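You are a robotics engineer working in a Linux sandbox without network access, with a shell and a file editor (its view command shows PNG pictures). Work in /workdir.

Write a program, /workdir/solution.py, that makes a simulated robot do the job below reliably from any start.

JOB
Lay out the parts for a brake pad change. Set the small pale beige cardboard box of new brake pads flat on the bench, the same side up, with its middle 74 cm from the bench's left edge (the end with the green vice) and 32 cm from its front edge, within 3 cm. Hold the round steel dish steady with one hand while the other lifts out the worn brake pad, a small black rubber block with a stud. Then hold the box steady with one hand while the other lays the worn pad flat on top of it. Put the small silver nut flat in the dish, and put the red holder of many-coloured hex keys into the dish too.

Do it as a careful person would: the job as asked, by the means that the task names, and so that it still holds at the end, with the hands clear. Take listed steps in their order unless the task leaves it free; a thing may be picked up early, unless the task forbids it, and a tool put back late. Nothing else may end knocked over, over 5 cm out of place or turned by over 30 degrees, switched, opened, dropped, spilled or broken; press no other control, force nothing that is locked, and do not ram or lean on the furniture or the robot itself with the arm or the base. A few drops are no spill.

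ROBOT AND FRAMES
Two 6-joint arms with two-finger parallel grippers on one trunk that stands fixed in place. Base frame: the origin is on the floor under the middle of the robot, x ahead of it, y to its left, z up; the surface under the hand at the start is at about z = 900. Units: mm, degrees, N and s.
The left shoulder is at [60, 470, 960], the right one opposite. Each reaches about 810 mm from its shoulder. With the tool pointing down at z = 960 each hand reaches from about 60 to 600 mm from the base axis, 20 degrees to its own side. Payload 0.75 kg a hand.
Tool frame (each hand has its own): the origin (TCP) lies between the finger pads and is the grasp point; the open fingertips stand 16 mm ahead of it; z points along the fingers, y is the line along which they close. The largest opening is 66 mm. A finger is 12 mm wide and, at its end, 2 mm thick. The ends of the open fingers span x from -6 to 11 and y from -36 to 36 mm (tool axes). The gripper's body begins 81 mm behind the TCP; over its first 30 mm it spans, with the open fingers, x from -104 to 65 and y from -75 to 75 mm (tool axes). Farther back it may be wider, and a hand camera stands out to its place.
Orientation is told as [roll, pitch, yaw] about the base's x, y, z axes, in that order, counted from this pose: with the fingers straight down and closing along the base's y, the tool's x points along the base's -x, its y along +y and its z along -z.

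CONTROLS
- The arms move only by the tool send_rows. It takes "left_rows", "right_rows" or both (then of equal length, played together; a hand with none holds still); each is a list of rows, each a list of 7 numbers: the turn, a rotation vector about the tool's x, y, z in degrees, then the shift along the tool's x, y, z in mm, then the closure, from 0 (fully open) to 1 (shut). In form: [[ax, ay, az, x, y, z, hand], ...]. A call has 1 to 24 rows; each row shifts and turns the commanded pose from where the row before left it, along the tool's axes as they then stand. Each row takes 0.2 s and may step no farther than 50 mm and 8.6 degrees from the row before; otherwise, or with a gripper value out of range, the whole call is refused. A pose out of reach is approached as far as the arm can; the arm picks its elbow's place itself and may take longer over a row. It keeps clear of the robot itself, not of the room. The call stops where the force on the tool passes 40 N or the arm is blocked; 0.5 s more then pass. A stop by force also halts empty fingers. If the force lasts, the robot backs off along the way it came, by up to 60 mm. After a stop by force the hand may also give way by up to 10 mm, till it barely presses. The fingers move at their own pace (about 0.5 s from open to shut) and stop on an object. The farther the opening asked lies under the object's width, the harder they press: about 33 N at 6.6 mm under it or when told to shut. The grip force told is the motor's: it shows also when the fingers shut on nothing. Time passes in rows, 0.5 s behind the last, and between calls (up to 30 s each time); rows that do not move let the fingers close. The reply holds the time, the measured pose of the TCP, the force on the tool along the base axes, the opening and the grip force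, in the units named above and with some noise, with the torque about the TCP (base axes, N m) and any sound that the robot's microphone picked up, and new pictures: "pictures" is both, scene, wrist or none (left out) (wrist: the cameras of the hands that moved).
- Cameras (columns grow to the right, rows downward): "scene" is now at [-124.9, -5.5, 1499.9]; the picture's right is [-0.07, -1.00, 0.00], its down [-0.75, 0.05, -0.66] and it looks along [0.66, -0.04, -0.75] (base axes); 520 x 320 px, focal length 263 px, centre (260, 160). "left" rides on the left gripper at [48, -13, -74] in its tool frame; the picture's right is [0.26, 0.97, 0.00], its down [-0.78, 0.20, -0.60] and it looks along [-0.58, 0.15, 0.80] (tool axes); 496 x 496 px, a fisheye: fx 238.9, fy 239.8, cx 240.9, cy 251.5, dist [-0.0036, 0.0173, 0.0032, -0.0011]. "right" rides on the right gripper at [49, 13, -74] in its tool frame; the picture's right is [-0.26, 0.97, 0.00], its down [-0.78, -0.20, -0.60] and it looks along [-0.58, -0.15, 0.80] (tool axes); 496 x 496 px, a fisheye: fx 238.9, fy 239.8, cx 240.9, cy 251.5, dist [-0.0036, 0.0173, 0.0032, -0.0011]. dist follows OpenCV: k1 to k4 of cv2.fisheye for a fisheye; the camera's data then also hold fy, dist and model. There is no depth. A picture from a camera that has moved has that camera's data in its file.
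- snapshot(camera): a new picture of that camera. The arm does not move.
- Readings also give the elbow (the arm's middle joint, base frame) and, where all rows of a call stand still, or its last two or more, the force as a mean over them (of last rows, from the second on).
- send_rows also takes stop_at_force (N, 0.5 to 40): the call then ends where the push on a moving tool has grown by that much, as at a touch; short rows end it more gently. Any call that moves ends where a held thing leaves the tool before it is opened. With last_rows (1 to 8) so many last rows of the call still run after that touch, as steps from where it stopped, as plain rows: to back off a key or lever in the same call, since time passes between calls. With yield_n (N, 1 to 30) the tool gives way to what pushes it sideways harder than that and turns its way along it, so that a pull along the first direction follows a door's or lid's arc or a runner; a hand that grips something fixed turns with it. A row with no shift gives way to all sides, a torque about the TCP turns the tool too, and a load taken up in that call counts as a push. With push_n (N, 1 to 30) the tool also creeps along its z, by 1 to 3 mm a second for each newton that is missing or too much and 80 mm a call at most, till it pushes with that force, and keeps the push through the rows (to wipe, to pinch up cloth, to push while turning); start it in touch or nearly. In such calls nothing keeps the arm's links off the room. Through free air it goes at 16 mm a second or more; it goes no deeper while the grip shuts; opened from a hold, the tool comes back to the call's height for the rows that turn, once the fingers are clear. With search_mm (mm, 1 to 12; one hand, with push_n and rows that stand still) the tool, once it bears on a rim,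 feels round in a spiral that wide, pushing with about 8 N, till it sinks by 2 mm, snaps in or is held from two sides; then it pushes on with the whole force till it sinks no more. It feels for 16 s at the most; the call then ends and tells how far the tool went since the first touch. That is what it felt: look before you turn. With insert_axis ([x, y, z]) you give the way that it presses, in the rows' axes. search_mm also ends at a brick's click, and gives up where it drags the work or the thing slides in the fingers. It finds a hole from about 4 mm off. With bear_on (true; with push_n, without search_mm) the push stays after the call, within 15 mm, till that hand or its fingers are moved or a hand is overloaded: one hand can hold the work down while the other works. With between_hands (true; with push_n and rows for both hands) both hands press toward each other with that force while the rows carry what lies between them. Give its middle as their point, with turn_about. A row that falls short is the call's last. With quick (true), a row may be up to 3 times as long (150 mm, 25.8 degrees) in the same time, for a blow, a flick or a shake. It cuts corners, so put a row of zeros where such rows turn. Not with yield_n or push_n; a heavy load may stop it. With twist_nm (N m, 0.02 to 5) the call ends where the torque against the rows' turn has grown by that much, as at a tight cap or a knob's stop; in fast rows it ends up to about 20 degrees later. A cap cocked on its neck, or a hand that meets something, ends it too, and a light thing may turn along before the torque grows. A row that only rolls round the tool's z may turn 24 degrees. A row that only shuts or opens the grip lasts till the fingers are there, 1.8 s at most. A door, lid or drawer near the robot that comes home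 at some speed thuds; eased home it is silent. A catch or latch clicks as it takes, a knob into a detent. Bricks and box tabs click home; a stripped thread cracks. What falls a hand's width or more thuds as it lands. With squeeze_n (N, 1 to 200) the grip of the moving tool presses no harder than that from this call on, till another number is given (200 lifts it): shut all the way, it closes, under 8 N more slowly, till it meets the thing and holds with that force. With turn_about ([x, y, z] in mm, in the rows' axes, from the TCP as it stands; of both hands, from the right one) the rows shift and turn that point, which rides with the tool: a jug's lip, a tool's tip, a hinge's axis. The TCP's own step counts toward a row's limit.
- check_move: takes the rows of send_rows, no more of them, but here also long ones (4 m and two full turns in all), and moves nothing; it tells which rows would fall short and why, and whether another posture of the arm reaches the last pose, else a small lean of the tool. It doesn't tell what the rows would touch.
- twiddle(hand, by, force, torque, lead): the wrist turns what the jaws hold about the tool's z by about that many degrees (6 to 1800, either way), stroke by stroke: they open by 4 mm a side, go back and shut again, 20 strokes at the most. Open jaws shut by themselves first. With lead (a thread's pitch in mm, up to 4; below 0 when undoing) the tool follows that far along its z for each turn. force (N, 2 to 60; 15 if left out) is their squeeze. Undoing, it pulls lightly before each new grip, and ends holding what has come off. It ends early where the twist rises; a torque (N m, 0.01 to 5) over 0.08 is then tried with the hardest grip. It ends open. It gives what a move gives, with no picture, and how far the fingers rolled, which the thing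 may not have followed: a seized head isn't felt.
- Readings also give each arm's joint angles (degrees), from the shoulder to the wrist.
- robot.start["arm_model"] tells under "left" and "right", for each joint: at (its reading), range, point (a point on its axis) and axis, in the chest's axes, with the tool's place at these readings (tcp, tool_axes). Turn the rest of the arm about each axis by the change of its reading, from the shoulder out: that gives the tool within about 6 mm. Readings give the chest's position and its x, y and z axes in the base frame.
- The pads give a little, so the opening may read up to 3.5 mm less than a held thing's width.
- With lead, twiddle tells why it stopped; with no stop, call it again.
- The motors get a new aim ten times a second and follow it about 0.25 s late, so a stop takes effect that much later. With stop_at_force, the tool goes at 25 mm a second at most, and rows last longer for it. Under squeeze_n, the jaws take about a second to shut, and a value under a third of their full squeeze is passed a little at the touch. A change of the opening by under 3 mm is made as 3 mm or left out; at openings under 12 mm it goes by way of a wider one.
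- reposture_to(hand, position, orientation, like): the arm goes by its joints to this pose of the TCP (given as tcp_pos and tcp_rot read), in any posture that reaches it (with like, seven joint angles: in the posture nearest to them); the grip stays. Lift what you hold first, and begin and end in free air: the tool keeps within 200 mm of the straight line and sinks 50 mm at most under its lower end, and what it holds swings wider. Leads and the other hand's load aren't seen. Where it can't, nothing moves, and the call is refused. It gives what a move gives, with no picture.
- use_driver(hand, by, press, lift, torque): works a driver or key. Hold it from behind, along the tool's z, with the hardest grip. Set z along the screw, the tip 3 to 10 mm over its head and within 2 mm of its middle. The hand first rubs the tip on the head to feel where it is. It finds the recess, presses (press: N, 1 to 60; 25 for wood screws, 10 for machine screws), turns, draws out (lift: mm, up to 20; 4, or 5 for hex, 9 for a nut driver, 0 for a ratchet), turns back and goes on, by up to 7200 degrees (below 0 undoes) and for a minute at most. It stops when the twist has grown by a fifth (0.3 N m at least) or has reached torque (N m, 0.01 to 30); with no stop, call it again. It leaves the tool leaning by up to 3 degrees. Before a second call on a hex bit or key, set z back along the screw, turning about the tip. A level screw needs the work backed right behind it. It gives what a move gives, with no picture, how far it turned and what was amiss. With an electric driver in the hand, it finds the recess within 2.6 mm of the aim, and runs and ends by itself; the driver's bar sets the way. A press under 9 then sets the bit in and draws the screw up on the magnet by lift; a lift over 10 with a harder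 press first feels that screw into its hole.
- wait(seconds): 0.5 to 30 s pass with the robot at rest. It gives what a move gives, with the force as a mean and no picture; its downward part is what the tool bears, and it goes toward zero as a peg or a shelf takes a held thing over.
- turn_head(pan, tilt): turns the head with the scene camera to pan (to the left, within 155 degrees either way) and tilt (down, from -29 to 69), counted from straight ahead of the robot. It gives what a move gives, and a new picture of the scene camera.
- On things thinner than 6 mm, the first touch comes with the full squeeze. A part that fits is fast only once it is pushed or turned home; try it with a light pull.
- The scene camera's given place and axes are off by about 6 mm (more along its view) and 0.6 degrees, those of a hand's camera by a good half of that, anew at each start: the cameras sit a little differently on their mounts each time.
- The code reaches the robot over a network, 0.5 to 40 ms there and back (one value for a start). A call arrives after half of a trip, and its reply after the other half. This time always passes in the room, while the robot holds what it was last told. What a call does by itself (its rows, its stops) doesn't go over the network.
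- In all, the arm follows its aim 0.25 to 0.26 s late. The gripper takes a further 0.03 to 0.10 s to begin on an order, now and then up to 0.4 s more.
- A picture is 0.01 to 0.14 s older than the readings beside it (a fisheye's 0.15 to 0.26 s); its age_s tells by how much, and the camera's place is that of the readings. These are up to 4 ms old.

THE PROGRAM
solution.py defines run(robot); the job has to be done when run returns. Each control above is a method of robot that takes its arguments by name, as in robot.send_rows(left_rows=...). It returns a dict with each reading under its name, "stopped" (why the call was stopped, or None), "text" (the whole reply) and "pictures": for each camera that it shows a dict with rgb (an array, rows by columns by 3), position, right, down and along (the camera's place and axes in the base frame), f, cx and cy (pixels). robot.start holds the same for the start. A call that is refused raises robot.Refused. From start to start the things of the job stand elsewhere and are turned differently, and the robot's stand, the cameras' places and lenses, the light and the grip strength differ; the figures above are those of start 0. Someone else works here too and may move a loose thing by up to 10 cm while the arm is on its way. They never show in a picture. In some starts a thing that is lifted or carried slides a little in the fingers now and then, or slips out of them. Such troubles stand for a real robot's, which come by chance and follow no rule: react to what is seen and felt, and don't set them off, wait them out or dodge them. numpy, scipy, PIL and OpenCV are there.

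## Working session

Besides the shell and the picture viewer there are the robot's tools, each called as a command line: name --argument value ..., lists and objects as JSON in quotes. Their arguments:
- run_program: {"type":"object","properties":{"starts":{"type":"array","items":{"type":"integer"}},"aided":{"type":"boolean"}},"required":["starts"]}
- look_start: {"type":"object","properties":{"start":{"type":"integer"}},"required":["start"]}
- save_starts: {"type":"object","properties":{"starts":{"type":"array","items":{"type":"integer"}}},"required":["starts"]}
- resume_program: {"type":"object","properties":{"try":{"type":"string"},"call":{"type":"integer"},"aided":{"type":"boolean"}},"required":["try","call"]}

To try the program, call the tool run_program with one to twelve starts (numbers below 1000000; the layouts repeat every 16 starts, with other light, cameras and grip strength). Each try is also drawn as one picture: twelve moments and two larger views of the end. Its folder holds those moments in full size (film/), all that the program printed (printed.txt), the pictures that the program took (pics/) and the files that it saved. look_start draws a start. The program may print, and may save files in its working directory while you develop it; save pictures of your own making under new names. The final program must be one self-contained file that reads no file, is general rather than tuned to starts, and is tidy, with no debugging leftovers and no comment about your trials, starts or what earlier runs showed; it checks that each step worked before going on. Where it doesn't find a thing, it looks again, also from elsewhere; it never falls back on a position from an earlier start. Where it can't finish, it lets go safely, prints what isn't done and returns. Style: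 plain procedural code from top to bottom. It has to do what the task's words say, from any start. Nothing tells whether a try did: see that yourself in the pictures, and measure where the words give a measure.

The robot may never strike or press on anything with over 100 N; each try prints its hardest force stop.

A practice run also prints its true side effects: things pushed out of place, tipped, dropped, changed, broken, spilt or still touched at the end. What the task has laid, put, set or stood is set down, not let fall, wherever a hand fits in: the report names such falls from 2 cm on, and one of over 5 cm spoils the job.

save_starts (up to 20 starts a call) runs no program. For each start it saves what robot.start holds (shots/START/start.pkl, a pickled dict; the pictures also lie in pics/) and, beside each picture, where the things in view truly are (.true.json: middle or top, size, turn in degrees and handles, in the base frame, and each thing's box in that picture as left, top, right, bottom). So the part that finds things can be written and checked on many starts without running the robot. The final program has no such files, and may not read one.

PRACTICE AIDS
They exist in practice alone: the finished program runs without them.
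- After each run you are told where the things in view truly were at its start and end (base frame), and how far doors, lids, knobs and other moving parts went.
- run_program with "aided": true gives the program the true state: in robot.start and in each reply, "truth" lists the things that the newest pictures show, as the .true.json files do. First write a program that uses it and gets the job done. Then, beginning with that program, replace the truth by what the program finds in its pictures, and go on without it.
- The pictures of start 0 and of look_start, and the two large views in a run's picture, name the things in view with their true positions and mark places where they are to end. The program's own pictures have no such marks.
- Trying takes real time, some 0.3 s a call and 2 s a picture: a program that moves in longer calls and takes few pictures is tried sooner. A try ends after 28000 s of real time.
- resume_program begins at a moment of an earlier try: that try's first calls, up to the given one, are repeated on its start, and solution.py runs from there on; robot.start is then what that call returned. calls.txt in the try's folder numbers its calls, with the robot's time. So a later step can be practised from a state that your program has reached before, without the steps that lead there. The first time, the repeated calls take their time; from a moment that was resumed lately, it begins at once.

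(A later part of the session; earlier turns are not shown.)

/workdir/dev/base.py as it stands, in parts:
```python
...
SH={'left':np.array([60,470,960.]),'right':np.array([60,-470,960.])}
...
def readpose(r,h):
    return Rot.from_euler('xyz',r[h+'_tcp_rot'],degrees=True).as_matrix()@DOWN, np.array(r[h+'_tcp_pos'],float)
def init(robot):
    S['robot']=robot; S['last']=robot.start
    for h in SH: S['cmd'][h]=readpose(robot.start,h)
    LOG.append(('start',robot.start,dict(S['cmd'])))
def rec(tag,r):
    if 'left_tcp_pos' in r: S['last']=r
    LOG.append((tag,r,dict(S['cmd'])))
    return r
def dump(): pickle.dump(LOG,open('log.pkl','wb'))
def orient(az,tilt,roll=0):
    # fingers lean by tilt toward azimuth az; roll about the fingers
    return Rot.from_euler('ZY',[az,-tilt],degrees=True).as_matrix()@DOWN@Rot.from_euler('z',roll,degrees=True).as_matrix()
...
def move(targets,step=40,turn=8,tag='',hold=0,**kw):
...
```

View /tmp/a.png

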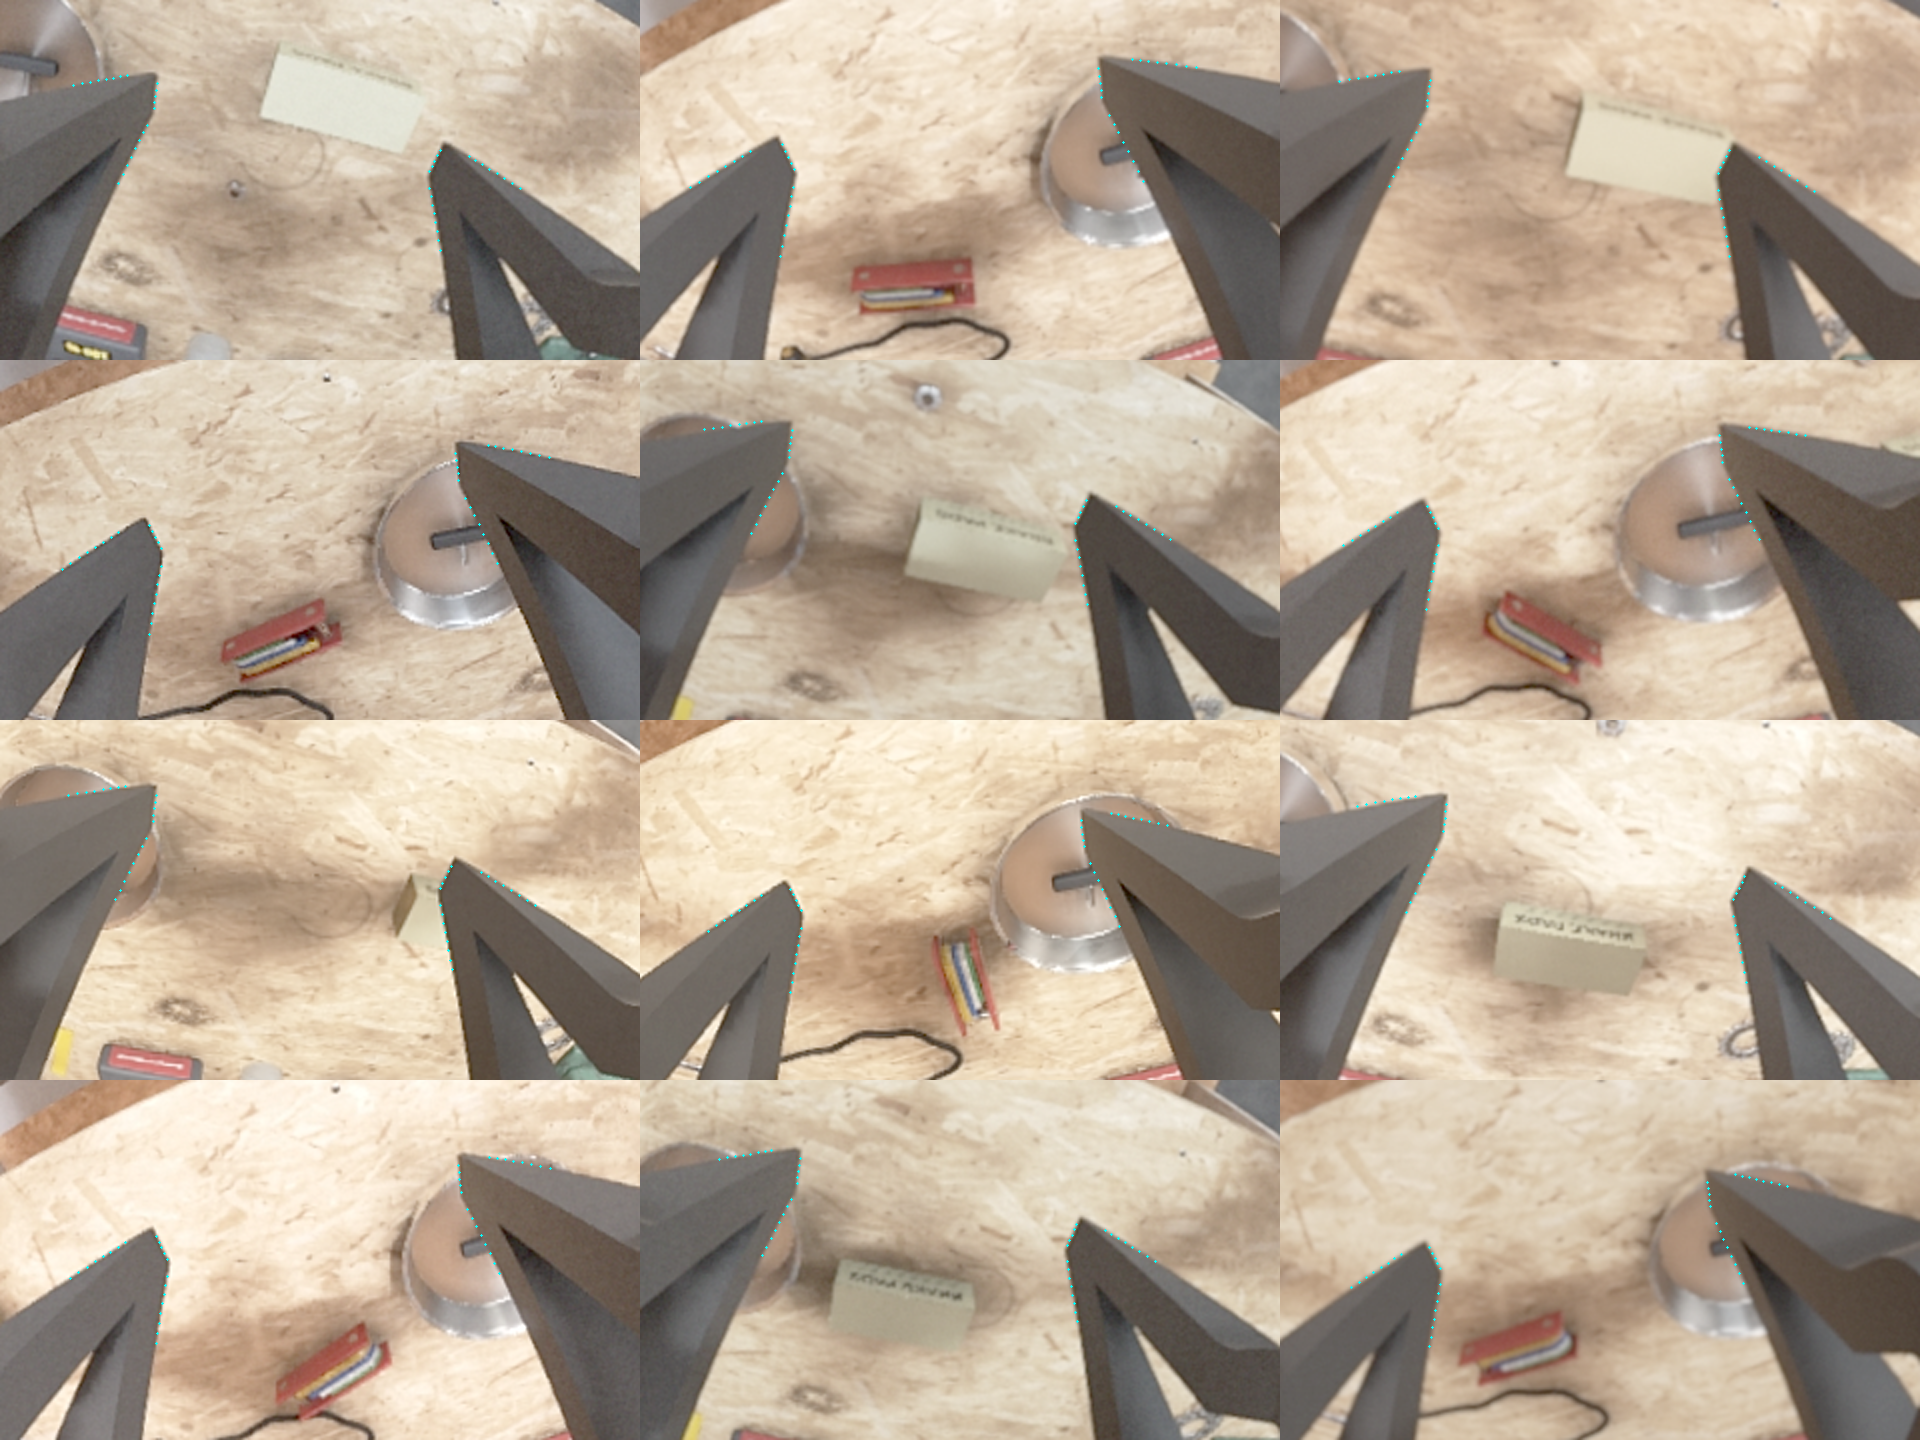

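```bash
cd /workdir/dev && cat > e3.py <<'EOF'
def run(robot):
    init(robot)
    rng=np.random.default_rng(1)
    try:
        P={'left':np.array([300,470,1150.]),'right':np.array([300,-470,1150.])}
        move({h:(orient(0,0),P[h]) for h in P},tag='park')
        for c,az,tilt in [((330,150,1000),-50,10),((500,150,1000),-60,30),((530,40,1010),-50,45)]:
            T={}
            for k in range(22):
                s=[30,30,10,10,3,3][k%6]
                d=rng.uniform(-1,1,3)*s if k else np.zeros(3)
                a=rng.uniform(-1,1,3)*s/5
                for h,sg in(('left',1),('right',-1)):
                    p=np.array(c,float)*[1,sg,1]+d
                    if c[1]<100: p[1]+=sg*40; p[0]+=30
                    T[h]=(orient(sg*az+a[0],tilt+a[1],a[2]),p)
                move(T,tag='r')
                if k%5==0:
                    for h in T: pass
                    r=rec('wait',robot.wait(seconds=1.0))
            move({h:(orient(0,0),P[h]) for h in P},tag='park')
        for d in range(660,760,10):
            az=50
            p=SH['right']+np.array([d*math.cos(math.radians(az)),d*math.sin(math.radians(az)),40])
            r=move({'right':(orient(az,40),p)},tag=f'far{d}')
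            print('wrist',np.linalg.norm(p-199.7*orient(az,40)[:,2]-SH['right']),[k for k in r if 'reach' in k])
    finally:
        dump()
EOF
cat base.py e3.py > ../solution.py
```

```text
(no output)
```

run_program --starts '[1,18,35]' --aided true

```text
start 1: the program ran to its end; ended at 101 s after 95 calls; force stops 0; side effects: none; picture: runs/007_start1/film.png
truly, at the start (base frame, mm): brake pad box middle [407.0, 255.0, 916.0], turned -90.0 degrees; service bench top top [680.0, -100.0, 900.0], turned -90.0 degrees; steel parts dish middle [420.0, -20.0, 921.0], turned -90.0 degrees; worn brake block middle [430.0, -20.0, 919.0], turned -90.0 degrees; nut middle [279.0, 145.0, 904.0], turned 128.0 degrees; hex key set middle [496.0, -186.0, 914.0], turned 106.0 degrees; small sprocket middle [580.0, 430.0, 901.0], turned -90.0 degrees
truly, at the end (base frame, mm): brake pad box middle [407.0, 255.0, 916.0], turned -90.0 degrees; service bench top top [680.0, -100.0, 900.0], turned -90.0 degrees; steel parts dish middle [420.0, -20.0, 921.0], turned -90.0 degrees; worn brake block middle [430.0, -20.0, 919.0], turned -90.0 degrees; nut middle [279.0, 145.0, 904.0], turned 128.0 degrees; hex key set middle [411.0, -162.0, 914.0], turned 111.0 degrees; measuring cup middle [740.0, 180.0, 925.0], turned -90.0 degrees; battery charger middle [788.0, 40.0, 924.0], turned -90.0 degrees; spare drill battery middle [812.0, 40.0, 969.0], turned -90.0 degrees; tyre lever middle [771.0, -90.0, 905.0], turned -15.0 degrees; cleaner time dial middle [733.0, 300.0, 943.0], turned to -50.0 degrees (shut -50.0, open 50.0); cleaning fluid bottle middle [870.0, 165.0, 973.0], turned -90.0 degrees; cleaning fluid bottle cap middle [870.0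, 165.0, 1041.0], turned -90.0 degrees; small sprocket middle [580.0, 430.0, 901.0], turned -90.0 degrees; cleaner start key middle [739.0, 365.0, 943.0], slid to -0.0 (shut 0.0, open 2.0); inflator hose middle [655.0, -285.0, 907.0]
truly, parts that move: cleaner time dial turns from -50 (shut) to 50 (open) degrees: -50 at the start, -50 to -50 on the way, -50 at the end; inflator minus key slides from 0 (shut) to 2 (open) mm: -0 at the start, -0 to -0 on the way, -0 at the end; cleaner start key slides from 0 (shut) to 2 (open) mm: -0 at the start, -0 to -0 on the way, -0 at the end
06.5, -1.1] stop None
park right t 91.2 cmd [ 300. -470. 1150.] err [ 2.   0.5 -8.3] roterr [ 1.3  1.4 -0. ] F [0.9, 1.3, -8.7] w 65.9 q [-0.9, -19.2, 0.0, 94.0, 1.3, 106.6, -0.6] stop None
far660 right t 94.5 cmd [ 484.2   35.6 1000. ] err [ 0.8 -5.3  2.2] roterr [-0.3  0.6 -0.7] F [-16.2, -18.8, -4.0] w 65.9 q [49.7, 37.5, 0.0, 53.5, 0.0, 49.7, 0.4] stop None
wrist 565.5767242023475 []
far670 right t 95.3 cmd [ 490.7   43.2 1000. ] err [ 1.9 -2.9  3.4] roterr [ 0.1  0.2 -0.5] F [-19.1, -24.4, -7.5] w 65.9 q [49.7, 40.7, 0.0, 47.8, 0.0, 51.5, 0.3] stop None
wrist 574.986727887149 []
far680 right t 96.0 cmd [ 497.1   50.9 1000. ] err [ 1.3 -1.9  3.5] roterr [ 0.1  0.2 -0.4] F [-20.3, -26.2, -8.1] w 65.9 q [49.8, 44.2, 0.0, 41.4, 0.0, 54.4, 0.3] stop None
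wrist 584.4163272302394 []
far690 right t 96.7 cmd [ 503.5   58.6 1000. ] err [ 1.5 -1.5  3.7] roterr [ 0.1  0.2 -0.4] F [-21.9, -27.1, -8.1] w 65.9 q [49.8, 48.7, 0.0, 33.1, 0.0, 58.3, 0.3] stop None
wrist 593.8645887912447 []
far700 right t 97.5 cmd [ 510.    66.2 1000. ] err [ 2.1 -0.7  6.1] roterr [ 0.5 -0.1 -0.3] F [-11.2, -13.7, -1.9] w 65.9 q [49.8, 57.1, 0.0, 16.4, 0.0, 66.2, 0.2] stop None
wrist 603.3306358101718 []
far710 right t 98.2 cmd [ 516.4   73.9 1000. ] err [-4.1 -8.   4.2] roterr [ 0.2  0.1 -0.3] F [-8.9, -10.6, -1.1] w 65.9 q [49.8, 57.7, 0.0, 15.5, 0.0, 66.8, 0.2] stop None
wrist 612.8136440990997 ['right hand out of reach, approached as far as the arm can']
far720 right t 99.0 cmd [ 522.8   81.6 1000. ] err [-10.5 -15.7   4.3] roterr [ 0.2  0.1 -0.3] F [-9.3, -10.8, -0.8] w 65.9 q [49.8, 57.7, 0.0, 15.5, 0.0, 66.8, 0.2] stop None
wrist 622.3128382742316 ['right hand out of reach, approached as far as the arm can']
far730 right t 99.7 cmd [ 529.2   89.2 1000. ] err [-16.8 -23.    3. ] roterr [ 0.2  0.1 -0.4] F [-9.3, -10.7, -0.6] w 65.9 q [49.8, 57.9, 0.0, 15.3, 0.0, 66.8, 0.2] stop None
wrist 631.8274882971158 ['right hand out of reach, approached as far as the arm can']
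far740 right t 100.4 cmd [ 535.7   96.9 1000. ] err [-23.3 -30.6   2.5] roterr [ 0.1  0.1 -0.4] F [-9.3, -9.8, -0.8] w 65.9 q [49.8, 58.1, 0.0, 14.9, 0.0, 67.0, 0.2] stop None
wrist 641.3569062969183 ['right hand out of reach, approached as far as the arm can']
far750 right t 101.1 cmd [ 542.1  104.5 1000. ] err [-29.4 -38.   -3.7] roterr [-0.2  0.5 -0.3] F [-5.1, -5.7, 1.0] w 65.9 q [49.8, 59.4, 0.0, 13.4, 0.0, 67.8, 0.2] stop None
wrist 650.9004436483862 ['right hand out of reach, approached as far as the arm can']

start 18: the program ran to its end; ended at 103 s after 95 calls; force stops 0; side effects: none; picture: runs/007_start18/film.png
truly, at the start (base frame, mm): brake pad box middle [416.0, 183.0, 916.0], turned -90.0 degrees; service bench top top [680.0, -100.0, 900.0], turned -90.0 degrees; steel parts dish middle [420.0, -20.0, 921.0], turned -90.0 degrees; worn brake block middle [430.0, -20.0, 919.0], turned -90.0 degrees; nut middle [318.0, 112.0, 904.0], turned -26.0 degrees; hex key set middle [502.0, -174.0, 914.0], turned 36.0 degrees
truly, at the end (base frame, mm): brake pad box middle [416.0, 183.0, 916.0], turned -90.0 degrees; service bench top top [680.0, -100.0, 900.0], turned -90.0 degrees; steel parts dish middle [420.0, -20.0, 921.0], turned -90.0 degrees; worn brake block middle [430.0, -20.0, 919.0], turned -90.0 degrees; nut middle [318.0, 112.0, 904.0], turned -26.0 degrees; hex key set middle [502.0, -174.0, 914.0], turned 36.0 degrees; measuring cup middle [740.0, 180.0, 925.0], turned -90.0 degrees; battery charger middle [788.0, 40.0, 924.0], turned -90.0 degrees; spare drill battery middle [812.0, 40.0, 969.0], turned -90.0 degrees; spare drill battery release button middle [812.0, -6.0, 970.0], slid to -0.0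 (shut 0.0, open 3.0); tyre lever middle [771.0, -90.0, 905.0], turned -15.0 degrees; cleaner time dial middle [733.0, 300.0, 943.0], turned to -50.0 degrees (shut -50.0, open 50.0); small sprocket middle [580.0, 430.0, 901.0], turned -90.0 degrees; cleaning fluid bottle cap middle [870.0, 165.0, 1041.0], turned -90.0 degrees; cleaning fluid bottle middle [870.0, 165.0, 973.0], turned -90.0 degrees; cleaner start key middle [739.0, 365.0, 943.0], slid to -0.0 (shut 0.0, open 2.0)
truly, parts that move: cleaner time dial turns from -50 (shut) to 50 (open) degrees: -50 at the start, -50 to -50 on the way, -50 at the end; inflator minus key slides from 0 (shut) to 2 (open) mm: -0 at the start, -0 to -0 on the way, -0 at the end; inflator plus key slides from 0 (shut) to 2 (open) mm: -0 at the start, -0 to -0 on the way, -0 at the end; cleaner start key slides from 0 (shut) to 2 (open) mm: -0 at the start, -0 to -0 on the way, -0 at the end; spare drill battery release button slides from 0 (shut) to 3 (open) mm: -0 at the start, -0 to -0 on the way, -0 at the end
-1.0] stop None
park right t 93.1 cmd [ 300. -470. 1150.] err [ 2.2  0.  -9.1] roterr [ 1.2  1.1 -0.1] F [1.5, -0.4, -8.5] w 66.0 q [-1.0, -19.4, 0.0, 94.4, 1.3, 106.2, -0.6] stop None
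far660 right t 96.5 cmd [ 484.2   35.6 1000. ] err [-0.1 -4.   1.5] roterr [-0.2  0.4 -0.6] F [-15.5, -18.7, -3.8] w 66.0 q [49.8, 37.4, 0.0, 53.9, -0.2, 49.1, 0.6] stop None
wrist 565.5767242023475 []
far670 right t 97.3 cmd [ 490.7   43.2 1000. ] err [ 0.9 -2.2  2.8] roterr [ 0.4 -0.  -0.5] F [-18.0, -20.9, -6.5] w 66.0 q [49.8, 40.4, 0.0, 48.6, -0.1, 50.7, 0.4] stop None
wrist 574.986727887149 []
far680 right t 98.0 cmd [ 497.1   50.9 1000. ] err [ 1.  -2.   3.1] roterr [ 0.4 -0.  -0.5] F [-20.4, -23.4, -6.9] w 66.0 q [49.8, 43.8, 0.0, 42.2, -0.1, 53.7, 0.4] stop None
wrist 584.4163272302394 []
far690 right t 98.8 cmd [ 503.5   58.6 1000. ] err [ 1.1 -1.7  3.2] roterr [ 0.3  0.  -0.5] F [-22.2, -26.5, -8.6] w 66.0 q [49.8, 48.1, 0.0, 34.3, 0.0, 57.4, 0.4] stop None
wrist 593.8645887912447 []
far700 right t 99.5 cmd [ 510.    66.2 1000. ] err [ 2.  -0.4  5.3] roterr [ 0.5 -0.1 -0.4] F [-14.0, -17.1, -3.9] w 66.0 q [49.8, 56.2, 0.0, 18.4, 0.0, 65.1, 0.3] stop None
wrist 603.3306358101718 []
far710 right t 100.3 cmd [ 516.4   73.9 1000. ] err [-3.7 -7.4 10.3] roterr [ 1.  -0.5 -0.4] F [-0.3, 0.1, 4.0] w 66.0 q [49.8, 56.3, 0.0, 17.5, 0.0, 65.1, 0.3] stop None
wrist 612.8136440990997 ['right hand out of reach, approached as far as the arm can']
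far720 right t 101.0 cmd [ 522.8   81.6 1000. ] err [-10.  -15.1   2.7] roterr [ 0.4 -0.  -0.4] F [-10.0, -11.2, -0.9] w 66.0 q [49.8, 57.7, 0.0, 15.7, 0.0, 66.3, 0.3] stop None
wrist 622.3128382742316 ['right hand out of reach, approached as far as the arm can']
far730 right t 101.8 cmd [ 529.2   89.2 1000. ] err [-16.4 -22.7   2.8] roterr [ 0.4 -0.  -0.4] F [-9.4, -10.3, -1.2] w 66.0 q [49.8, 57.7, 0.0, 15.7, 0.0, 66.3, 0.3] stop None
wrist 631.8274882971158 ['right hand out of reach, approached as far as the arm can']
far740 right t 102.5 cmd [ 535.7   96.9 1000. ] err [-22.9 -30.4   2.8] roterr [ 0.4 -0.  -0.4] F [-8.8, -9.9, -0.2] w 66.0 q [49.8, 57.8, 0.0, 15.6, 0.0, 66.4, 0.3] stop None
wrist 641.3569062969183 ['right hand out of reach, approached as far as the arm can']
far750 right t 103.2 cmd [ 542.1  104.5 1000. ] err [-29.3 -37.9   2.9] roterr [ 0.4 -0.  -0.4] F [-8.1, -9.0, -0.8] w 66.0 q [49.9, 57.8, 0.0, 15.6, 0.0, 66.4, 0.3] stop None
wrist 650.9004436483862 ['right hand out of reach, approached as far as the arm can']

start 35: the program ran to its end; ended at 104 s after 95 calls; force stops 0; side effects: none; picture: runs/007_start35/film.png
truly, at the start (base frame, mm): brake pad box middle [433.0, 306.0, 916.0], turned -90.0 degrees; service bench top top [680.0, -100.0, 900.0], turned -90.0 degrees; steel parts dish middle [420.0, -20.0, 921.0], turned -90.0 degrees; worn brake block middle [430.0, -20.0, 919.0], turned -90.0 degrees; nut middle [294.0, 96.0, 904.0], turned 53.0 degrees; hex key set middle [510.0, -130.0, 914.0], turned 0.0 degrees; small sprocket middle [580.0, 430.0, 901.0], turned -90.0 degrees
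truly, at the end (base frame, mm): brake pad box middle [433.0, 306.0, 916.0], turned -90.0 degrees; service bench top top [680.0, -100.0, 900.0], turned -90.0 degrees; steel parts dish middle [420.0, -20.0, 921.0], turned -90.0 degrees; worn brake block middle [430.0, -20.0, 919.0], turned -90.0 degrees; nut middle [294.0, 96.0, 904.0], turned 53.0 degrees; hex key set middle [510.0, -130.0, 914.0], turned 0.0 degrees; measuring cup middle [740.0, 180.0, 925.0], turned -90.0 degrees; battery charger middle [788.0, 40.0, 924.0], turned -90.0 degrees; spare drill battery middle [812.0, 40.0, 969.0], turned -90.0 degrees; spare drill battery release button middle [812.0, -6.0, 970.0], slid to -0.0 (shut 0.0, open 3.0); tyre lever middle [771.0, -90.0, 905.0], turned -15.0 degrees; cleaner time dial middle [733.0, 300.0, 943.0], turned to -50.0 degrees (shut -50.0, open 50.0); small sprocket middle [580.0, 430.0, 901.0], turned -90.0 degrees; cleaning fluid bottle cap middle [870.0, 165.0, 1041.0], turned -90.0 degrees; cleaning fluid bottle middle [870.0, 165.0, 973.0], turned -90.0 degrees; cleaner start key middle [739.0, 365.0, 943.0], slid to -0.0 (shut 0.0, open 2.0)
truly, parts that move: gauge zero key slides from 0 (shut) to 2 (open) mm: -0 at the start, -0 to -0 on the way, -0 at the end; cleaner time dial turns from -50 (shut) to 50 (open) degrees: -50 at the start, -50 to -50 on the way, -50 at the end; cleaner start key slides from 0 (shut) to 2 (open) mm: -0 at the start, -0 to -0 on the way, -0 at the end; spare drill battery release button slides from 0 (shut) to 3 (open) mm: -0 at the start, -0 to -0 on the way, -0 at the end
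 106.4, -0.8] stop None
park right t 93.5 cmd [ 300. -470. 1150.] err [ 1.2  0.1 -7.7] roterr [ 1.3  0.8 -0. ] F [1.2, -0.2, -6.9] w 66.0 q [-1.0, -19.7, 0.0, 94.4, 1.3, 106.2, -0.7] stop None
far660 right t 96.8 cmd [ 484.2   35.6 1000. ] err [-0.4 -5.3  2.1] roterr [-0.2  0.5 -0.5] F [-13.5, -15.3, -3.8] w 66.0 q [49.7, 37.2, 0.0, 54.1, 0.1, 49.3, 0.2] stop None
wrist 565.5767242023475 []
far670 right t 97.5 cmd [ 490.7   43.2 1000. ] err [ 1.2 -3.   3.4] roterr [ 0.1  0.2 -0.4] F [-17.2, -20.0, -6.1] w 66.0 q [49.7, 40.4, 0.0, 48.3, 0.1, 51.3, 0.2] stop None
wrist 574.986727887149 []
far680 right t 98.3 cmd [ 497.1   50.9 1000. ] err [ 1.1 -2.5  3.6] roterr [ 0.2  0.1 -0.4] F [-17.9, -21.4, -6.5] w 66.0 q [49.7, 44.0, 0.0, 41.9, 0.1, 54.1, 0.2] stop None
wrist 584.4163272302394 []
far690 right t 99.0 cmd [ 503.5   58.6 1000. ] err [ 1.6 -2.4  3.3] roterr [ 0.1  0.2 -0.4] F [-19.8, -22.8, -7.8] w 66.0 q [49.8, 48.4, 0.0, 33.7, 0.1, 58.0, 0.2] stop None
wrist 593.8645887912447 []
far700 right t 99.7 cmd [ 510.    66.2 1000. ] err [ 2.5 -1.   4.4] roterr [ 0.2  0.1 -0.5] F [-10.9, -12.0, -2.0] w 66.0 q [49.8, 56.9, 0.0, 16.9, 0.1, 66.1, 0.3] stop None
wrist 603.3306358101718 []
far710 right t 100.4 cmd [ 516.4   73.9 1000. ] err [-3.7 -8.3  3.7] roterr [ 0.2  0.1 -0.4] F [-6.9, -9.5, -0.8] w 66.0 q [49.8, 57.8, 0.0, 15.3, 0.1, 66.9, 0.2] stop None
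wrist 612.8136440990997 ['right hand out of reach, approached as far as the arm can']
far720 right t 101.4 cmd [ 522.8   81.6 1000. ] err [ -9.7 -15.3   6.1] roterr [ 0.5 -0.1 -0.4] F [-6.2, -7.7, 0.2] w 66.0 q [49.8, 58.1, 0.0, 14.4, 0.1, 67.0, 0.2] stop None
wrist 622.3128382742316 ['right hand out of reach, approached as far as the arm can']
far730 right t 102.1 cmd [ 529.2   89.2 1000. ] err [-16.1 -23.2   3.4] roterr [ 0.3  0.  -0.4] F [-5.0, -6.2, 1.7] w 66.0 q [49.8, 58.7, 0.0, 13.7, 0.1, 67.5, 0.2] stop None
wrist 631.8274882971158 ['right hand out of reach, approached as far as the arm can']
far740 right t 102.8 cmd [ 535.7   96.9 1000. ] err [-22.4 -30.9   2.4] roterr [ 0.2  0.1 -0.4] F [-4.3, -5.6, 1.4] w 66.0 q [49.8, 59.0, 0.0, 13.2, 0.1, 67.7, 0.2] stop None
wrist 641.3569062969183 ['right hand out of reach, approached as far as the arm can']
far750 right t 103.6 cmd [ 542.1  104.5 1000. ] err [-28.8 -38.4   2.4] roterr [ 0.3  0.  -0.4] F [-4.8, -5.0, 1.4] w 66.0 q [49.8, 59.0, 0.0, 13.2, 0.1, 67.7, 0.2] stop None
wrist 650.9004436483862 ['right hand out of reach, approached as far as the arm can']
```

```bash
cd /workdir/dev; cat > a9.py <<'EOF'
from base import *
UP,FORE,TOOL=305.8,300.05,199.7
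def ik(h,R,p):
    w=p-TOOL*R[:,2]-SH[h]; d=np.linalg.norm(w)
    yaw=math.atan2(w[1],w[0]); el=math.atan2(w[2],math.hypot(w[0],w[1]))
    a=el+math.acos(min(1,(UP*UP+d*d-FORE*FORE)/(2*UP*d))); b=el-math.acos(min(1,(FORE*FORE+d*d-UP*UP)/(2*FORE*d)))
    F=Rot.from_euler('ZY',[yaw,math.pi/2-b]).as_matrix()
    e=Rot.from_matrix(F.T@R).as_euler('ZYZ')
    return np.degrees([yaw,a,a-b,*e])
import sys
for run in ['007_start1','007_start18','007_start35']:
  L=pickle.load(open(f'../runs/{run}/log.pkl','rb'))
  for h in SH:
    rows=[];prev=None
    for tag,r,c in L:
        q=ik(h,*readpose(r,h)); qc=ik(h,*c[h])
        if tag=='r' : rows.append((q-prev,qc-q))
        if run=='007_start1' and h=='left' and len(rows)<26: print(tag,np.round(q,1),r[h+'_joint angles'] if len(rows)<2 else '','dq',np.round(q-prev,2) if prev is not None else '','lag',np.round(qc-q,2))
        prev=q
    D=np.array([a for a,b in rows]);Lg=np.array([b for a,b in rows])
    print(run,h)
    for j in range(6):
        p=Lg[D[:,j]>0.3,j];n=Lg[D[:,j]<-0.3,j]
        print('  j',j,'pos %.2f±%.2f'%(np.median(p),p.std()),'neg %.2f±%.2f'%(np.median(n),n.std()))
EOF
python3 a9.py
```

```text
start [-5.020e+01  6.940e+01  5.350e+01 -1.000e-01  1.065e+02 -5.010e+01] [50.2, 9.4, 0.0, 64.7, 0.1, 106.6, 50.0] dq  lag [0. 0. 0. 0. 0. 0.]
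park [  0.4  98.1  81.9  -0.5 106.8   0.4] [-0.4, -19.3, 0.0, 93.0, 0.5, 106.8, -0.4] dq [50.57 28.71 28.35 -0.39  0.24 50.46] lag [-0.41  0.72  0.    0.52  0.21 -0.36]
r [-49.6  77.1  89.5  -0.   62.4  -4.7] [49.6, 1.7, 0.0, 100.7, 0.1, 62.4, 4.6] dq [-50.   -20.98   7.66   0.5  -44.39  -5.07] lag [-0.25 -0.88 -0.85  0.01 -0.18  0.46]
wait [-49.7  77.   89.4  -0.   62.1  -4.7] [49.6, 1.8, 0.0, 100.6, 0.0, 62.2, 4.6] dq [-0.09 -0.19 -0.16  0.01 -0.23  0.01] lag [-0.16 -0.69 -0.69 -0.    0.05  0.45]
r [-48.4  68.2  77.8   0.5  71.1  -1.9]  dq [  1.24  -8.8  -11.61   0.51   8.98   2.82] lag [ 0.15 -0.86 -0.98 -0.15  0.51  0.17]
r [-50.1  74.3  86.6   0.   67.7  -0.7]  dq [-1.65  6.15  8.82 -0.49 -3.39  1.19] lag [-0.28  1.3   0.46 -0.09 -0.31  0.23]
r [-50.4  72.5  83.   -0.   69.8   1.4]  dq [-0.31 -1.84 -3.56 -0.06  2.12  2.08] lag [-0.13 -1.01 -1.08 -0.07  0.62  0.29]
r [-50.3  72.4  83.5   0.3  69.6  -0.3]  dq [ 0.08 -0.08  0.5   0.29 -0.28 -1.7 ] lag [ 0.28  1.06  0.24 -0.14 -0.15 -0.27]
r [-50.3  72.4  83.3   0.4  70.1  -0.3]  dq [ 0.03  0.   -0.21  0.1   0.51 -0.  ] lag [ 0.11  0.34 -0.57 -0.32  0.37  0.24]
wait [-50.3  72.4  83.3   0.4  70.1  -0.3]  dq [-0.01  0.03 -0.04  0.    0.07 -0.01] lag [ 0.12  0.31 -0.53 -0.32  0.3   0.26]
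r [-47.   72.5  79.5  -1.4  73.5   8.2]  dq [ 3.34  0.09 -3.77 -1.73  3.35  8.54] lag [ 0.15  0.27 -0.89 -0.24  0.45  0.31]
r [-52.   75.1  83.1   0.6  75.4   0.7]  dq [-5.09  2.64  3.58  2.    1.96 -7.53] lag [-0.12  1.02  0.27 -0.2   0.25  0.03]
r [-49.9  74.9  84.2  -0.   68.8   2.4]  dq [ 2.14 -0.23  1.09 -0.64 -6.62  1.75] lag [ 0.27 -0.91  0.   -0.36 -0.27  0.16]
r [-49.7  71.7  80.4  -0.2  72.3   3. ]  dq [ 0.16 -3.21 -3.83 -0.15  3.52  0.52] lag [ 0.06 -1.08 -1.15 -0.06  0.75  0.05]
r [-49.5  71.5  83.1  -0.1  70.2   1.5]  dq [ 0.22 -0.21  2.72  0.05 -2.13 -1.48] lag [ 0.18  1.24  0.24 -0.04 -0.21 -0.35]
wait [-49.5  71.6  83.3  -0.1  70.    1.5]  dq [ 0.02  0.11  0.19 -0.01 -0.18  0.02] lag [ 0.17  1.14  0.05 -0.04 -0.02 -0.37]
r [-49.5  72.1  84.2  -0.1  68.7   1.2]  dq [ 0.02  0.54  0.95  0.02 -1.31 -0.29] lag [ 0.04  1.09  0.05 -0.07  0.07  0.08]
r [-49.3  66.9  75.2   0.8  72.3  -2.9]  dq [ 0.17 -5.25 -8.99  0.88  3.57 -4.16] lag [ 0.19 -0.88 -0.94 -0.14  0.38 -0.01]
r [-52.8  80.4  89.6   2.   67.1  -5.5]  dq [-3.47 13.5  14.36  1.24 -5.17 -2.62] lag [-0.13  1.02  0.25 -0.15 -0.06  0.11]
r [-50.4  74.3  86.1   0.5  69.4  -0.7]  dq [ 2.39 -6.04 -3.5  -1.51  2.25  4.87] lag [ 0.41 -1.23 -1.29 -0.31  0.71  0.61]
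r [-50.8  73.3  84.5   0.3  69.8  -2.1]  dq [-0.42 -1.04 -1.59 -0.17  0.45 -1.44] lag [-0.07 -0.75 -0.8  -0.07  0.34 -0.03]
wait [-50.9  73.3  84.5   0.3  69.7  -2.2]  dq [-0.04 -0.01 -0.05  0.01 -0.07 -0.04] lag [-0.03 -0.74 -0.76 -0.08  0.4   0.01]
r [-50.7  73.3  84.4   0.3  69.2  -0.5]  dq [ 0.19 -0.02 -0.09 -0.07 -0.53  1.69] lag [ 0.41 -0.   -0.19 -0.32 -0.28  0.55]
r [-49.8  73.3  84.3   0.1  68.9   0.1]  dq [ 0.9   0.01 -0.02 -0.2  -0.28  0.57] lag [ 0.15 -0.19 -0.42 -0.07  0.07  0.21]
r [-50.9  72.7  85.4   0.9  69.1 -10. ]  dq [ -1.14  -0.62   1.01   0.86   0.21 -10.05] lag [-0.12 -0.78  0.13 -0.05  0.39 -0.21]
r [-54.   72.1  78.9   0.9  77.5  -8.6]  dq [-3.1  -0.55 -6.45 -0.08  8.32  1.39] lag [-0.14 -0.64 -0.66 -0.22  0.26  0.44]
r [-50.1  73.2  85.3   0.5  68.    0.2]  dq [ 3.89  1.05  6.35 -0.4  -9.46  8.76] lag [ 0.4   1.33  0.72 -0.45 -0.85  0.63]
wait [-49.9  73.4  85.8   0.4  67.3   0.5]  dq [ 0.21  0.25  0.51 -0.06 -0.66  0.32] lag [ 0.18  1.08  0.21 -0.39 -0.19  0.31]
r [-50.   73.2  84.    0.1  69.9   0.5]  dq [-0.1  -0.2  -1.75 -0.3   2.55  0.02] lag [-0.1  -0.82 -0.72 -0.35  0.4   0.1 ]
park [  0.7  98.4  82.6  -0.9 106.4   0.7]  dq [50.7  25.2  -1.38 -1.04 36.5   0.18] lag [-0.69  0.43 -0.76  0.93  0.58 -0.73]
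r [-30.6  57.6  65.1 -16.6  59.7  37.8]  dq [-31.32 -40.85 -17.51 -15.66 -46.64  37.06] lag [-0.3  -0.25 -0.03  0.2  -0.68  0.01]
wait [-30.7  57.5  65.  -16.5  59.6  37.7]  dq [-0.09 -0.07 -0.1   0.06 -0.14 -0.12] lag [-0.22 -0.17  0.07  0.14 -0.55  0.12]
r [-27.9  57.4  62.7 -17.1  58.4  39.6]  dq [ 2.78 -0.13 -2.32 -0.53 -1.19  1.91] lag [ 0.16 -0.4  -0.4  -0.22 -0.41  0.26]
r [-30.6  57.2  66.6 -16.8  56.   34.4]  dq [-2.61 -0.17  3.91  0.25 -2.42 -5.2 ] lag [-0.32  0.1   0.42  0.25 -0.3  -0.28]
007_start1 left
  j 0 pos 0.08±0.14 neg -0.28±0.11
  j 1 pos 1.71±0.41 neg -0.75±0.25
  j 2 pos 0.29±0.31 neg -0.80±0.33
  j 3 pos 0.40±0.38 neg -0.07±0.26
  j 4 pos 0.30±0.28 neg -0.37±0.24
  j 5 pos 0.05±0.28 neg -0.40±0.41
007_start1 right
  j 0 pos 0.32±0.08 neg -0.11±0.12
  j 1 pos 1.93±0.32 neg -0.77±0.17
  j 2 pos 0.46±0.30 neg -0.83±0.28
  j 3 pos -0.28±0.22 neg -0.76±0.21
  j 4 pos 0.32±0.20 neg -0.38±0.23
  j 5 pos 0.40±0.19 neg -0.11±0.21
007_start18 left
  j 0 pos 0.09±0.11 neg -0.24±0.09
  j 1 pos 1.85±0.34 neg -0.78±0.22
  j 2 pos 0.37±0.24 neg -0.74±0.30
  j 3 pos 0.58±0.38 neg 0.12±0.28
  j 4 pos 0.39±0.23 neg -0.39±0.25
  j 5 pos 0.14±0.27 neg -0.48±0.35
007_start18 right
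  j 0 pos 0.33±0.11 neg -0.03±0.08
  j 1 pos 1.77±0.36 neg -0.81±0.19
  j 2 pos 0.24±0.33 neg -0.96±0.26
  j 3 pos -0.40±0.24 neg -0.63±0.34
  j 4 pos 0.42±0.26 neg -0.35±0.19
  j 5 pos 0.44±0.31 neg -0.07±0.19
007_start35 left
  j 0 pos 0.11±0.11 neg -0.24±0.12
  j 1 pos 1.93±0.32 neg -0.74±0.20
  j 2 pos 0.46±0.31 neg -0.62±0.31
  j 3 pos 0.40±0.26 neg -0.04±0.25
  j 4 pos 0.29±0.23 neg -0.40±0.23
  j 5 pos 0.16±0.24 neg -0.42±0.30
007_start35 right
  j 0 pos 0.36±0.09 neg 0.07±0.12
  j 1 pos 1.47±0.38 neg -0.87±0.18
  j 2 pos 0.20±0.26 neg -0.80±0.30
  j 3 pos -0.41±0.23 neg -0.84±0.36
  j 4 pos 0.41±0.21 neg -0.33±0.22
  j 5 pos 0.46±0.27 neg -0.07±0.21
```

```bash
mkdir -p /workdir/dev/parts && cd /workdir/dev && cat > parts/10_head.py <<'EOF'
"""Lay out the parts for a brake pad change.

The bench's grain is mapped first. Every picture of a hand camera is matched
against that map, which tells where the hand truly is, and shapes of known size
are fitted to the pictures to tell where the parts are.

Units are mm and degrees, poses are 4 x 4 matrices in the base frame, and `w`
holds all that is known about the robot and the bench.
"""
import itertools
import math
from types import SimpleNamespace

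import cv2
import numpy as np
from scipy.ndimage import map_coordinates
from scipy.optimize import least_squares, minimize
from scipy.spatial import cKDTree
from scipy.spatial.transform import Rotation

BENCH_Z = 900.0

# The arms and their grippers.
SHOULDER = {"left": np.array([60.0, 470.0, 960.0]), "right": np.array([60.0, -470.0, 960.0])}
SIDE = {"left": 1, "right": -1}
UPPER_ARM, FOREARM, WRIST_TO_TCP = 305.8, 300.0, 199.7
FULL_OPENING = 66.0
TIP = np.array([3.4, 0.0, 16.0])
# How far each joint trails its command when driven up and when driven down.
LAG_UP = np.array([0.15, 1.4, 0.25, 0.15, 0.3, 0.2])
LAG_DOWN = np.array([-0.15, -0.7, -0.7, -0.15, -0.3, -0.2])


class Trouble(Exception):
    """A step did not work out; the text says why."""
EOF
cat > parts/20_geom.py <<'EOF'


# ---------------------------------------------------------------- poses

def pose(axes, place):
    T = np.eye(4)
    T[:3, :3], T[:3, 3] = axes, place
    return T


def turn(order, *angles):
    return Rotation.from_euler(order, angles[0] if len(angles) == 1 else angles, degrees=True).as_matrix()


def apply(T, points):
    return np.asarray(points, float) @ T[:3, :3].T + T[:3, 3]


def shifted(T, by):
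    return pose(T[:3, :3], T[:3, 3] + by)


def raised(T, by):
    return shifted(T, [0, 0, by])


def wrap(angle, period=360.0):
    return (angle + period / 2) % period - period / 2


def heading(angle):
    return np.array([math.cos(math.radians(angle)), math.sin(math.radians(angle)), 0.0])


def bearing(start, end):
    return math.degrees(math.atan2(end[1] - start[1], end[0] - start[0]))


def apart(a, b):
    return math.hypot(a[0] - b[0], a[1] - b[1])


def angle_between(A, B):
    return math.degrees(Rotation.from_matrix(A[:3, :3].T @ B[:3, :3]).magnitude())


def between(A, B, step, turn_step):
    """Poses on the straight way from A (left out) to B."""
    spin = Rotation.from_matrix(A[:3, :3].T @ B[:3, :3]).as_rotvec()
    way = B[:3, 3] - A[:3, 3]
    n = max(1, math.ceil(np.linalg.norm(way) / step), math.ceil(angle_between(A, B) / turn_step))
    return [pose(A[:3, :3] @ Rotation.from_rotvec(spin * k / n).as_matrix(), A[:3, 3] + way * k / n)
            for k in range(1, n + 1)]


def hand_pose(tip, azimuth=0.0, tilt=0.0, roll=0.0):
    """The tool with its fingertips at `tip`, tilted from straight down toward `azimuth`."""
    axes = turn("ZY", azimuth, -tilt) @ np.diag([-1.0, 1.0, -1.0]) @ turn("z", roll)
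    return pose(axes, np.asarray(tip, float) - axes @ TIP)


def stretch(name, T):
    """Distance from the shoulder to the wrist."""
    return np.linalg.norm(T[:3, 3] - WRIST_TO_TCP * T[:3, 2] - SHOULDER[name])


def joints(name, T):
    """Base, shoulder, elbow and the three wrist angles that give the pose T."""
    x, y, z = T[:3, 3] - WRIST_TO_TCP * T[:3, 2] - SHOULDER[name]
    far = min(math.hypot(x, y, z), UPPER_ARM + FOREARM - 3)
    base, rise = math.degrees(math.atan2(y, x)), math.degrees(math.atan2(z, math.hypot(x, y)))
    upper = rise + math.degrees(math.acos((UPPER_ARM**2 + far**2 - FOREARM**2) / (2 * UPPER_ARM * far)))
    lower = rise - math.degrees(math.acos((FOREARM**2 + far**2 - UPPER_ARM**2) / (2 * FOREARM * far)))
    wrist = Rotation.from_matrix(turn("ZY", base, 90 - lower).T @ T[:3, :3]).as_euler("ZYZ", degrees=True)
    return np.array([base, upper, upper - lower, *wrist])


def from_joints(name, q):
    upper, lower = turn("ZY", q[0], 90 - q[1]), turn("ZY", q[0], 90 - q[1] + q[2])
    axes = lower @ turn("ZYZ", *q[3:])
    return pose(axes, SHOULDER[name] + UPPER_ARM * upper[:, 2] + FOREARM * lower[:, 2] + WRIST_TO_TCP * axes[:, 2])
EOF
cat > parts/30_motion.py <<'EOF'


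# ---------------------------------------------------------------- moving the arms

def new_hand(name, reply):
    hand = SimpleNamespace(name=name, closure=0.0, lag={1: LAG_UP.copy(), -1: LAG_DOWN.copy()},
                           off_axes=np.eye(3), off_place=np.zeros(3), mount=np.zeros(3))
    take_readings(hand, reply)
    hand.command = hand.reading
    return hand


def take_readings(hand, reply):
    axes = turn("xyz", *reply[hand.name + "_tcp_rot"]) @ np.diag([-1.0, 1.0, -1.0])
    hand.reading = pose(axes, reply[hand.name + "_tcp_pos"])
    hand.width = reply[hand.name + "_width"]


def true_pose(hand):
    return pose(hand.reading[:3, :3] @ hand.off_axes, hand.reading[:3, 3] + hand.off_place)


def as_read(hand, T):
    """What the readings will say when the tool truly is at T."""
    return pose(T[:3, :3] @ hand.off_axes.T, T[:3, 3] - hand.off_place)


def send(w, hand, rows, **options):
    """Play rows. True if the arm took them all as they were meant."""
    for first in range(0, len(rows), 24):
        reply = w.robot.send_rows(**{hand.name + "_rows": rows[first:first + 24]}, **options)
        for each in w.hands.values():
            take_readings(each, reply)
        if reply["stopped"] or "as far as the arm can" in reply["text"]:
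            hand.command = hand.reading
            return False
    return True


def drive(w, hand, path, step=25.0, touching=False):
    """Move through the poses of `path`, leading each joint by its lag.

    In free air the lags are learnt anew from where the arm came to rest.
    """
    q = joints(hand.name, hand.reading)
    lag = wrap(joints(hand.name, hand.command) - q)
    sense = np.zeros(6)
    commands, last = [hand.command], hand.reading
    for goal in path:
        for last in between(last, as_read(hand, goal), step, step / 5):
            ahead = joints(hand.name, last)
            change = wrap(ahead - q)
            sense = np.where(abs(change) > 0.06, np.sign(change), sense)
            lag = np.where(sense > 0, hand.lag[1], np.where(sense < 0, hand.lag[-1], lag))
            if len(commands) == 1:
                commands += between(commands[-1], from_joints(hand.name, q + lag), 45, 8)
            commands += between(commands[-1], from_joints(hand.name, ahead + lag), 45, 8)
            q = ahead
    rows = []
    for A, B in zip(commands, commands[1:] + commands[-1:]):
        move = np.linalg.inv(A) @ B
        spin = Rotation.from_matrix(move[:3, :3]).as_rotvec(degrees=True)
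        rows.append([float(v) for v in (*spin, *move[:3, 3], hand.closure)])
    hand.command = commands[-1]
    done = send(w, hand, rows + rows[-1:])
    if done and not touching:
        q = joints(hand.name, hand.reading)
        lag = np.clip(wrap(joints(hand.name, hand.command) - q), LAG_DOWN - 0.9, LAG_UP + 0.9)
        hand.command = from_joints(hand.name, q + lag)
        for way in (1, -1):
            hand.lag[way] = np.where(sense == way, lag, hand.lag[way])
    return done


def miss(hand, T):
    """How far the fingertips are from their place in the pose T."""
    return apply(true_pose(hand), TIP) - apply(T, TIP)


def settle(w, hand, T, within=1.2):
    for _ in range(4):
        if np.linalg.norm(miss(hand, T)) < within and angle_between(true_pose(hand), T) < 1 + within / 3:
            return
        drive(w, hand, [T])


def set_opening(w, hand, width, squeeze=200):
    hand.closure = float(np.clip(1 - width / FULL_OPENING, 0, 1))
    send(w, hand, [[0, 0, 0, 0, 0, 0, hand.closure]] * 3, squeeze_n=squeeze)
EOF
cat > logwrap.py <<'EOF'


import pickle as _pickle, time as _time, traceback as _tb
class _Log:
    def __init__(s,robot):
        s._r=robot; s.start=robot.start; s.Refused=robot.Refused; s.log=[('start',{},robot.start)]
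    def __getattr__(s,n):
        f=getattr(s._r,n)
        def g(**kw):
            r=f(**kw); s.log.append((n,kw,r))
            if r.get('stopped'): print('   [call',len(s.log)-1,n,'stopped:',r['stopped'],']')
            for l in r['text'].split('\n'):
                if 'as far as' in l or 'sound' in l or 'heard' in l: print('   [call',len(s.log)-1,l[:260],']')
            return r
        return g
_run=run
def run(robot):
    L=_Log(robot)
    try: _run(L)
    finally: _pickle.dump(L.log,open('log.pkl','wb'))
EOF
cat > e4.py <<'EOF'


def run(robot):
    w=SimpleNamespace(robot=robot,hands={n:new_hand(n,robot.start) for n in SIDE})
    L,R=w.hands['left'],w.hands['right']
    TR={}
    def snap(c):
        r=robot.snapshot(camera=c)
        for t in r['truth']: TR[t['name']]=t
    def go(h,T,tag):
        drive(w,h,[T],40); e=[miss(h,T).round(1)]
        for k in range(4):
            if np.linalg.norm(miss(h,T))<1.2: break
            drive(w,h,[T]); e.append(miss(h,T).round(1))
        print(tag,h.name,round(stretch(h.name,T)),*e,round(angle_between(true_pose(h),T),1))
    for t in robot.start['truth']: TR[t['name']]=t
    drive(w,R,[hand_pose((300,-500,1130))],40)
    drive(w,L,[hand_pose((330,600,1130))],40); snap('left')
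    robot.turn_head(pan=25,tilt=50)
    robot.turn_head(pan=-5,tilt=50)
    drive(w,L,[hand_pose((430,370,1100))],40); snap('left')
    drive(w,L,[hand_pose((390,130,1100),-30,10)],40); snap('left')
    drive(w,L,[hand_pose((300,450,1130))],40)
    drive(w,R,[hand_pose((430,-330,1100))],40); snap('right')
    drive(w,R,[hand_pose((390,-110,1100),30,10)],40); snap('right')
    def hover(h,name,top,az,tilt,roll=0,off=(0,0,0)):
        for k,d in enumerate((70,30)):
            c=np.array(TR[name]['centre']); c[2]=top+d; c+=off
            go(h,hand_pose(c,az,tilt,roll),name); snap(h.name)
        go(h,hand_pose(c+[0,0,70],az,tilt,roll),'up')
    hover(R,'worn brake block',930,90,33,0,(0,-16,0))
    y=TR['hex key set']['yaw']; y=35+wrap(y-35,180)
    hover(R,'hex key set',930,y,20)
    drive(w,R,[hand_pose((300,-450,1130))],40)
    hover(L,'brake pad box',932,-90,30)
    if 'nut' in TR: hover(L,'nut',915,bearing(SHOULDER['left'],TR['nut']['centre']),22)
    hover(L,'steel parts dish',935,-54,27,90,tuple(heading(126)*70))
    drive(w,L,[hand_pose((300,450,1130))],40)
    snap('scene')
EOF
cat parts/10_head.py parts/20_geom.py parts/30_motion.py e4.py logwrap.py > ../solution.py; python3 - <<'EOF'
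import sys; sys.path.insert(0,'/workdir')
from solution import *
T=hand_pose((430,130,950),-30,20,15); q=joints('left',T); print(q,abs(from_joints('left',q)-T).max())
EOF
```

```text
[-44.72699983  61.94947474  76.63690607   6.0153048   56.06650121
  -2.24063456] 1.7053025658242404e-13
```

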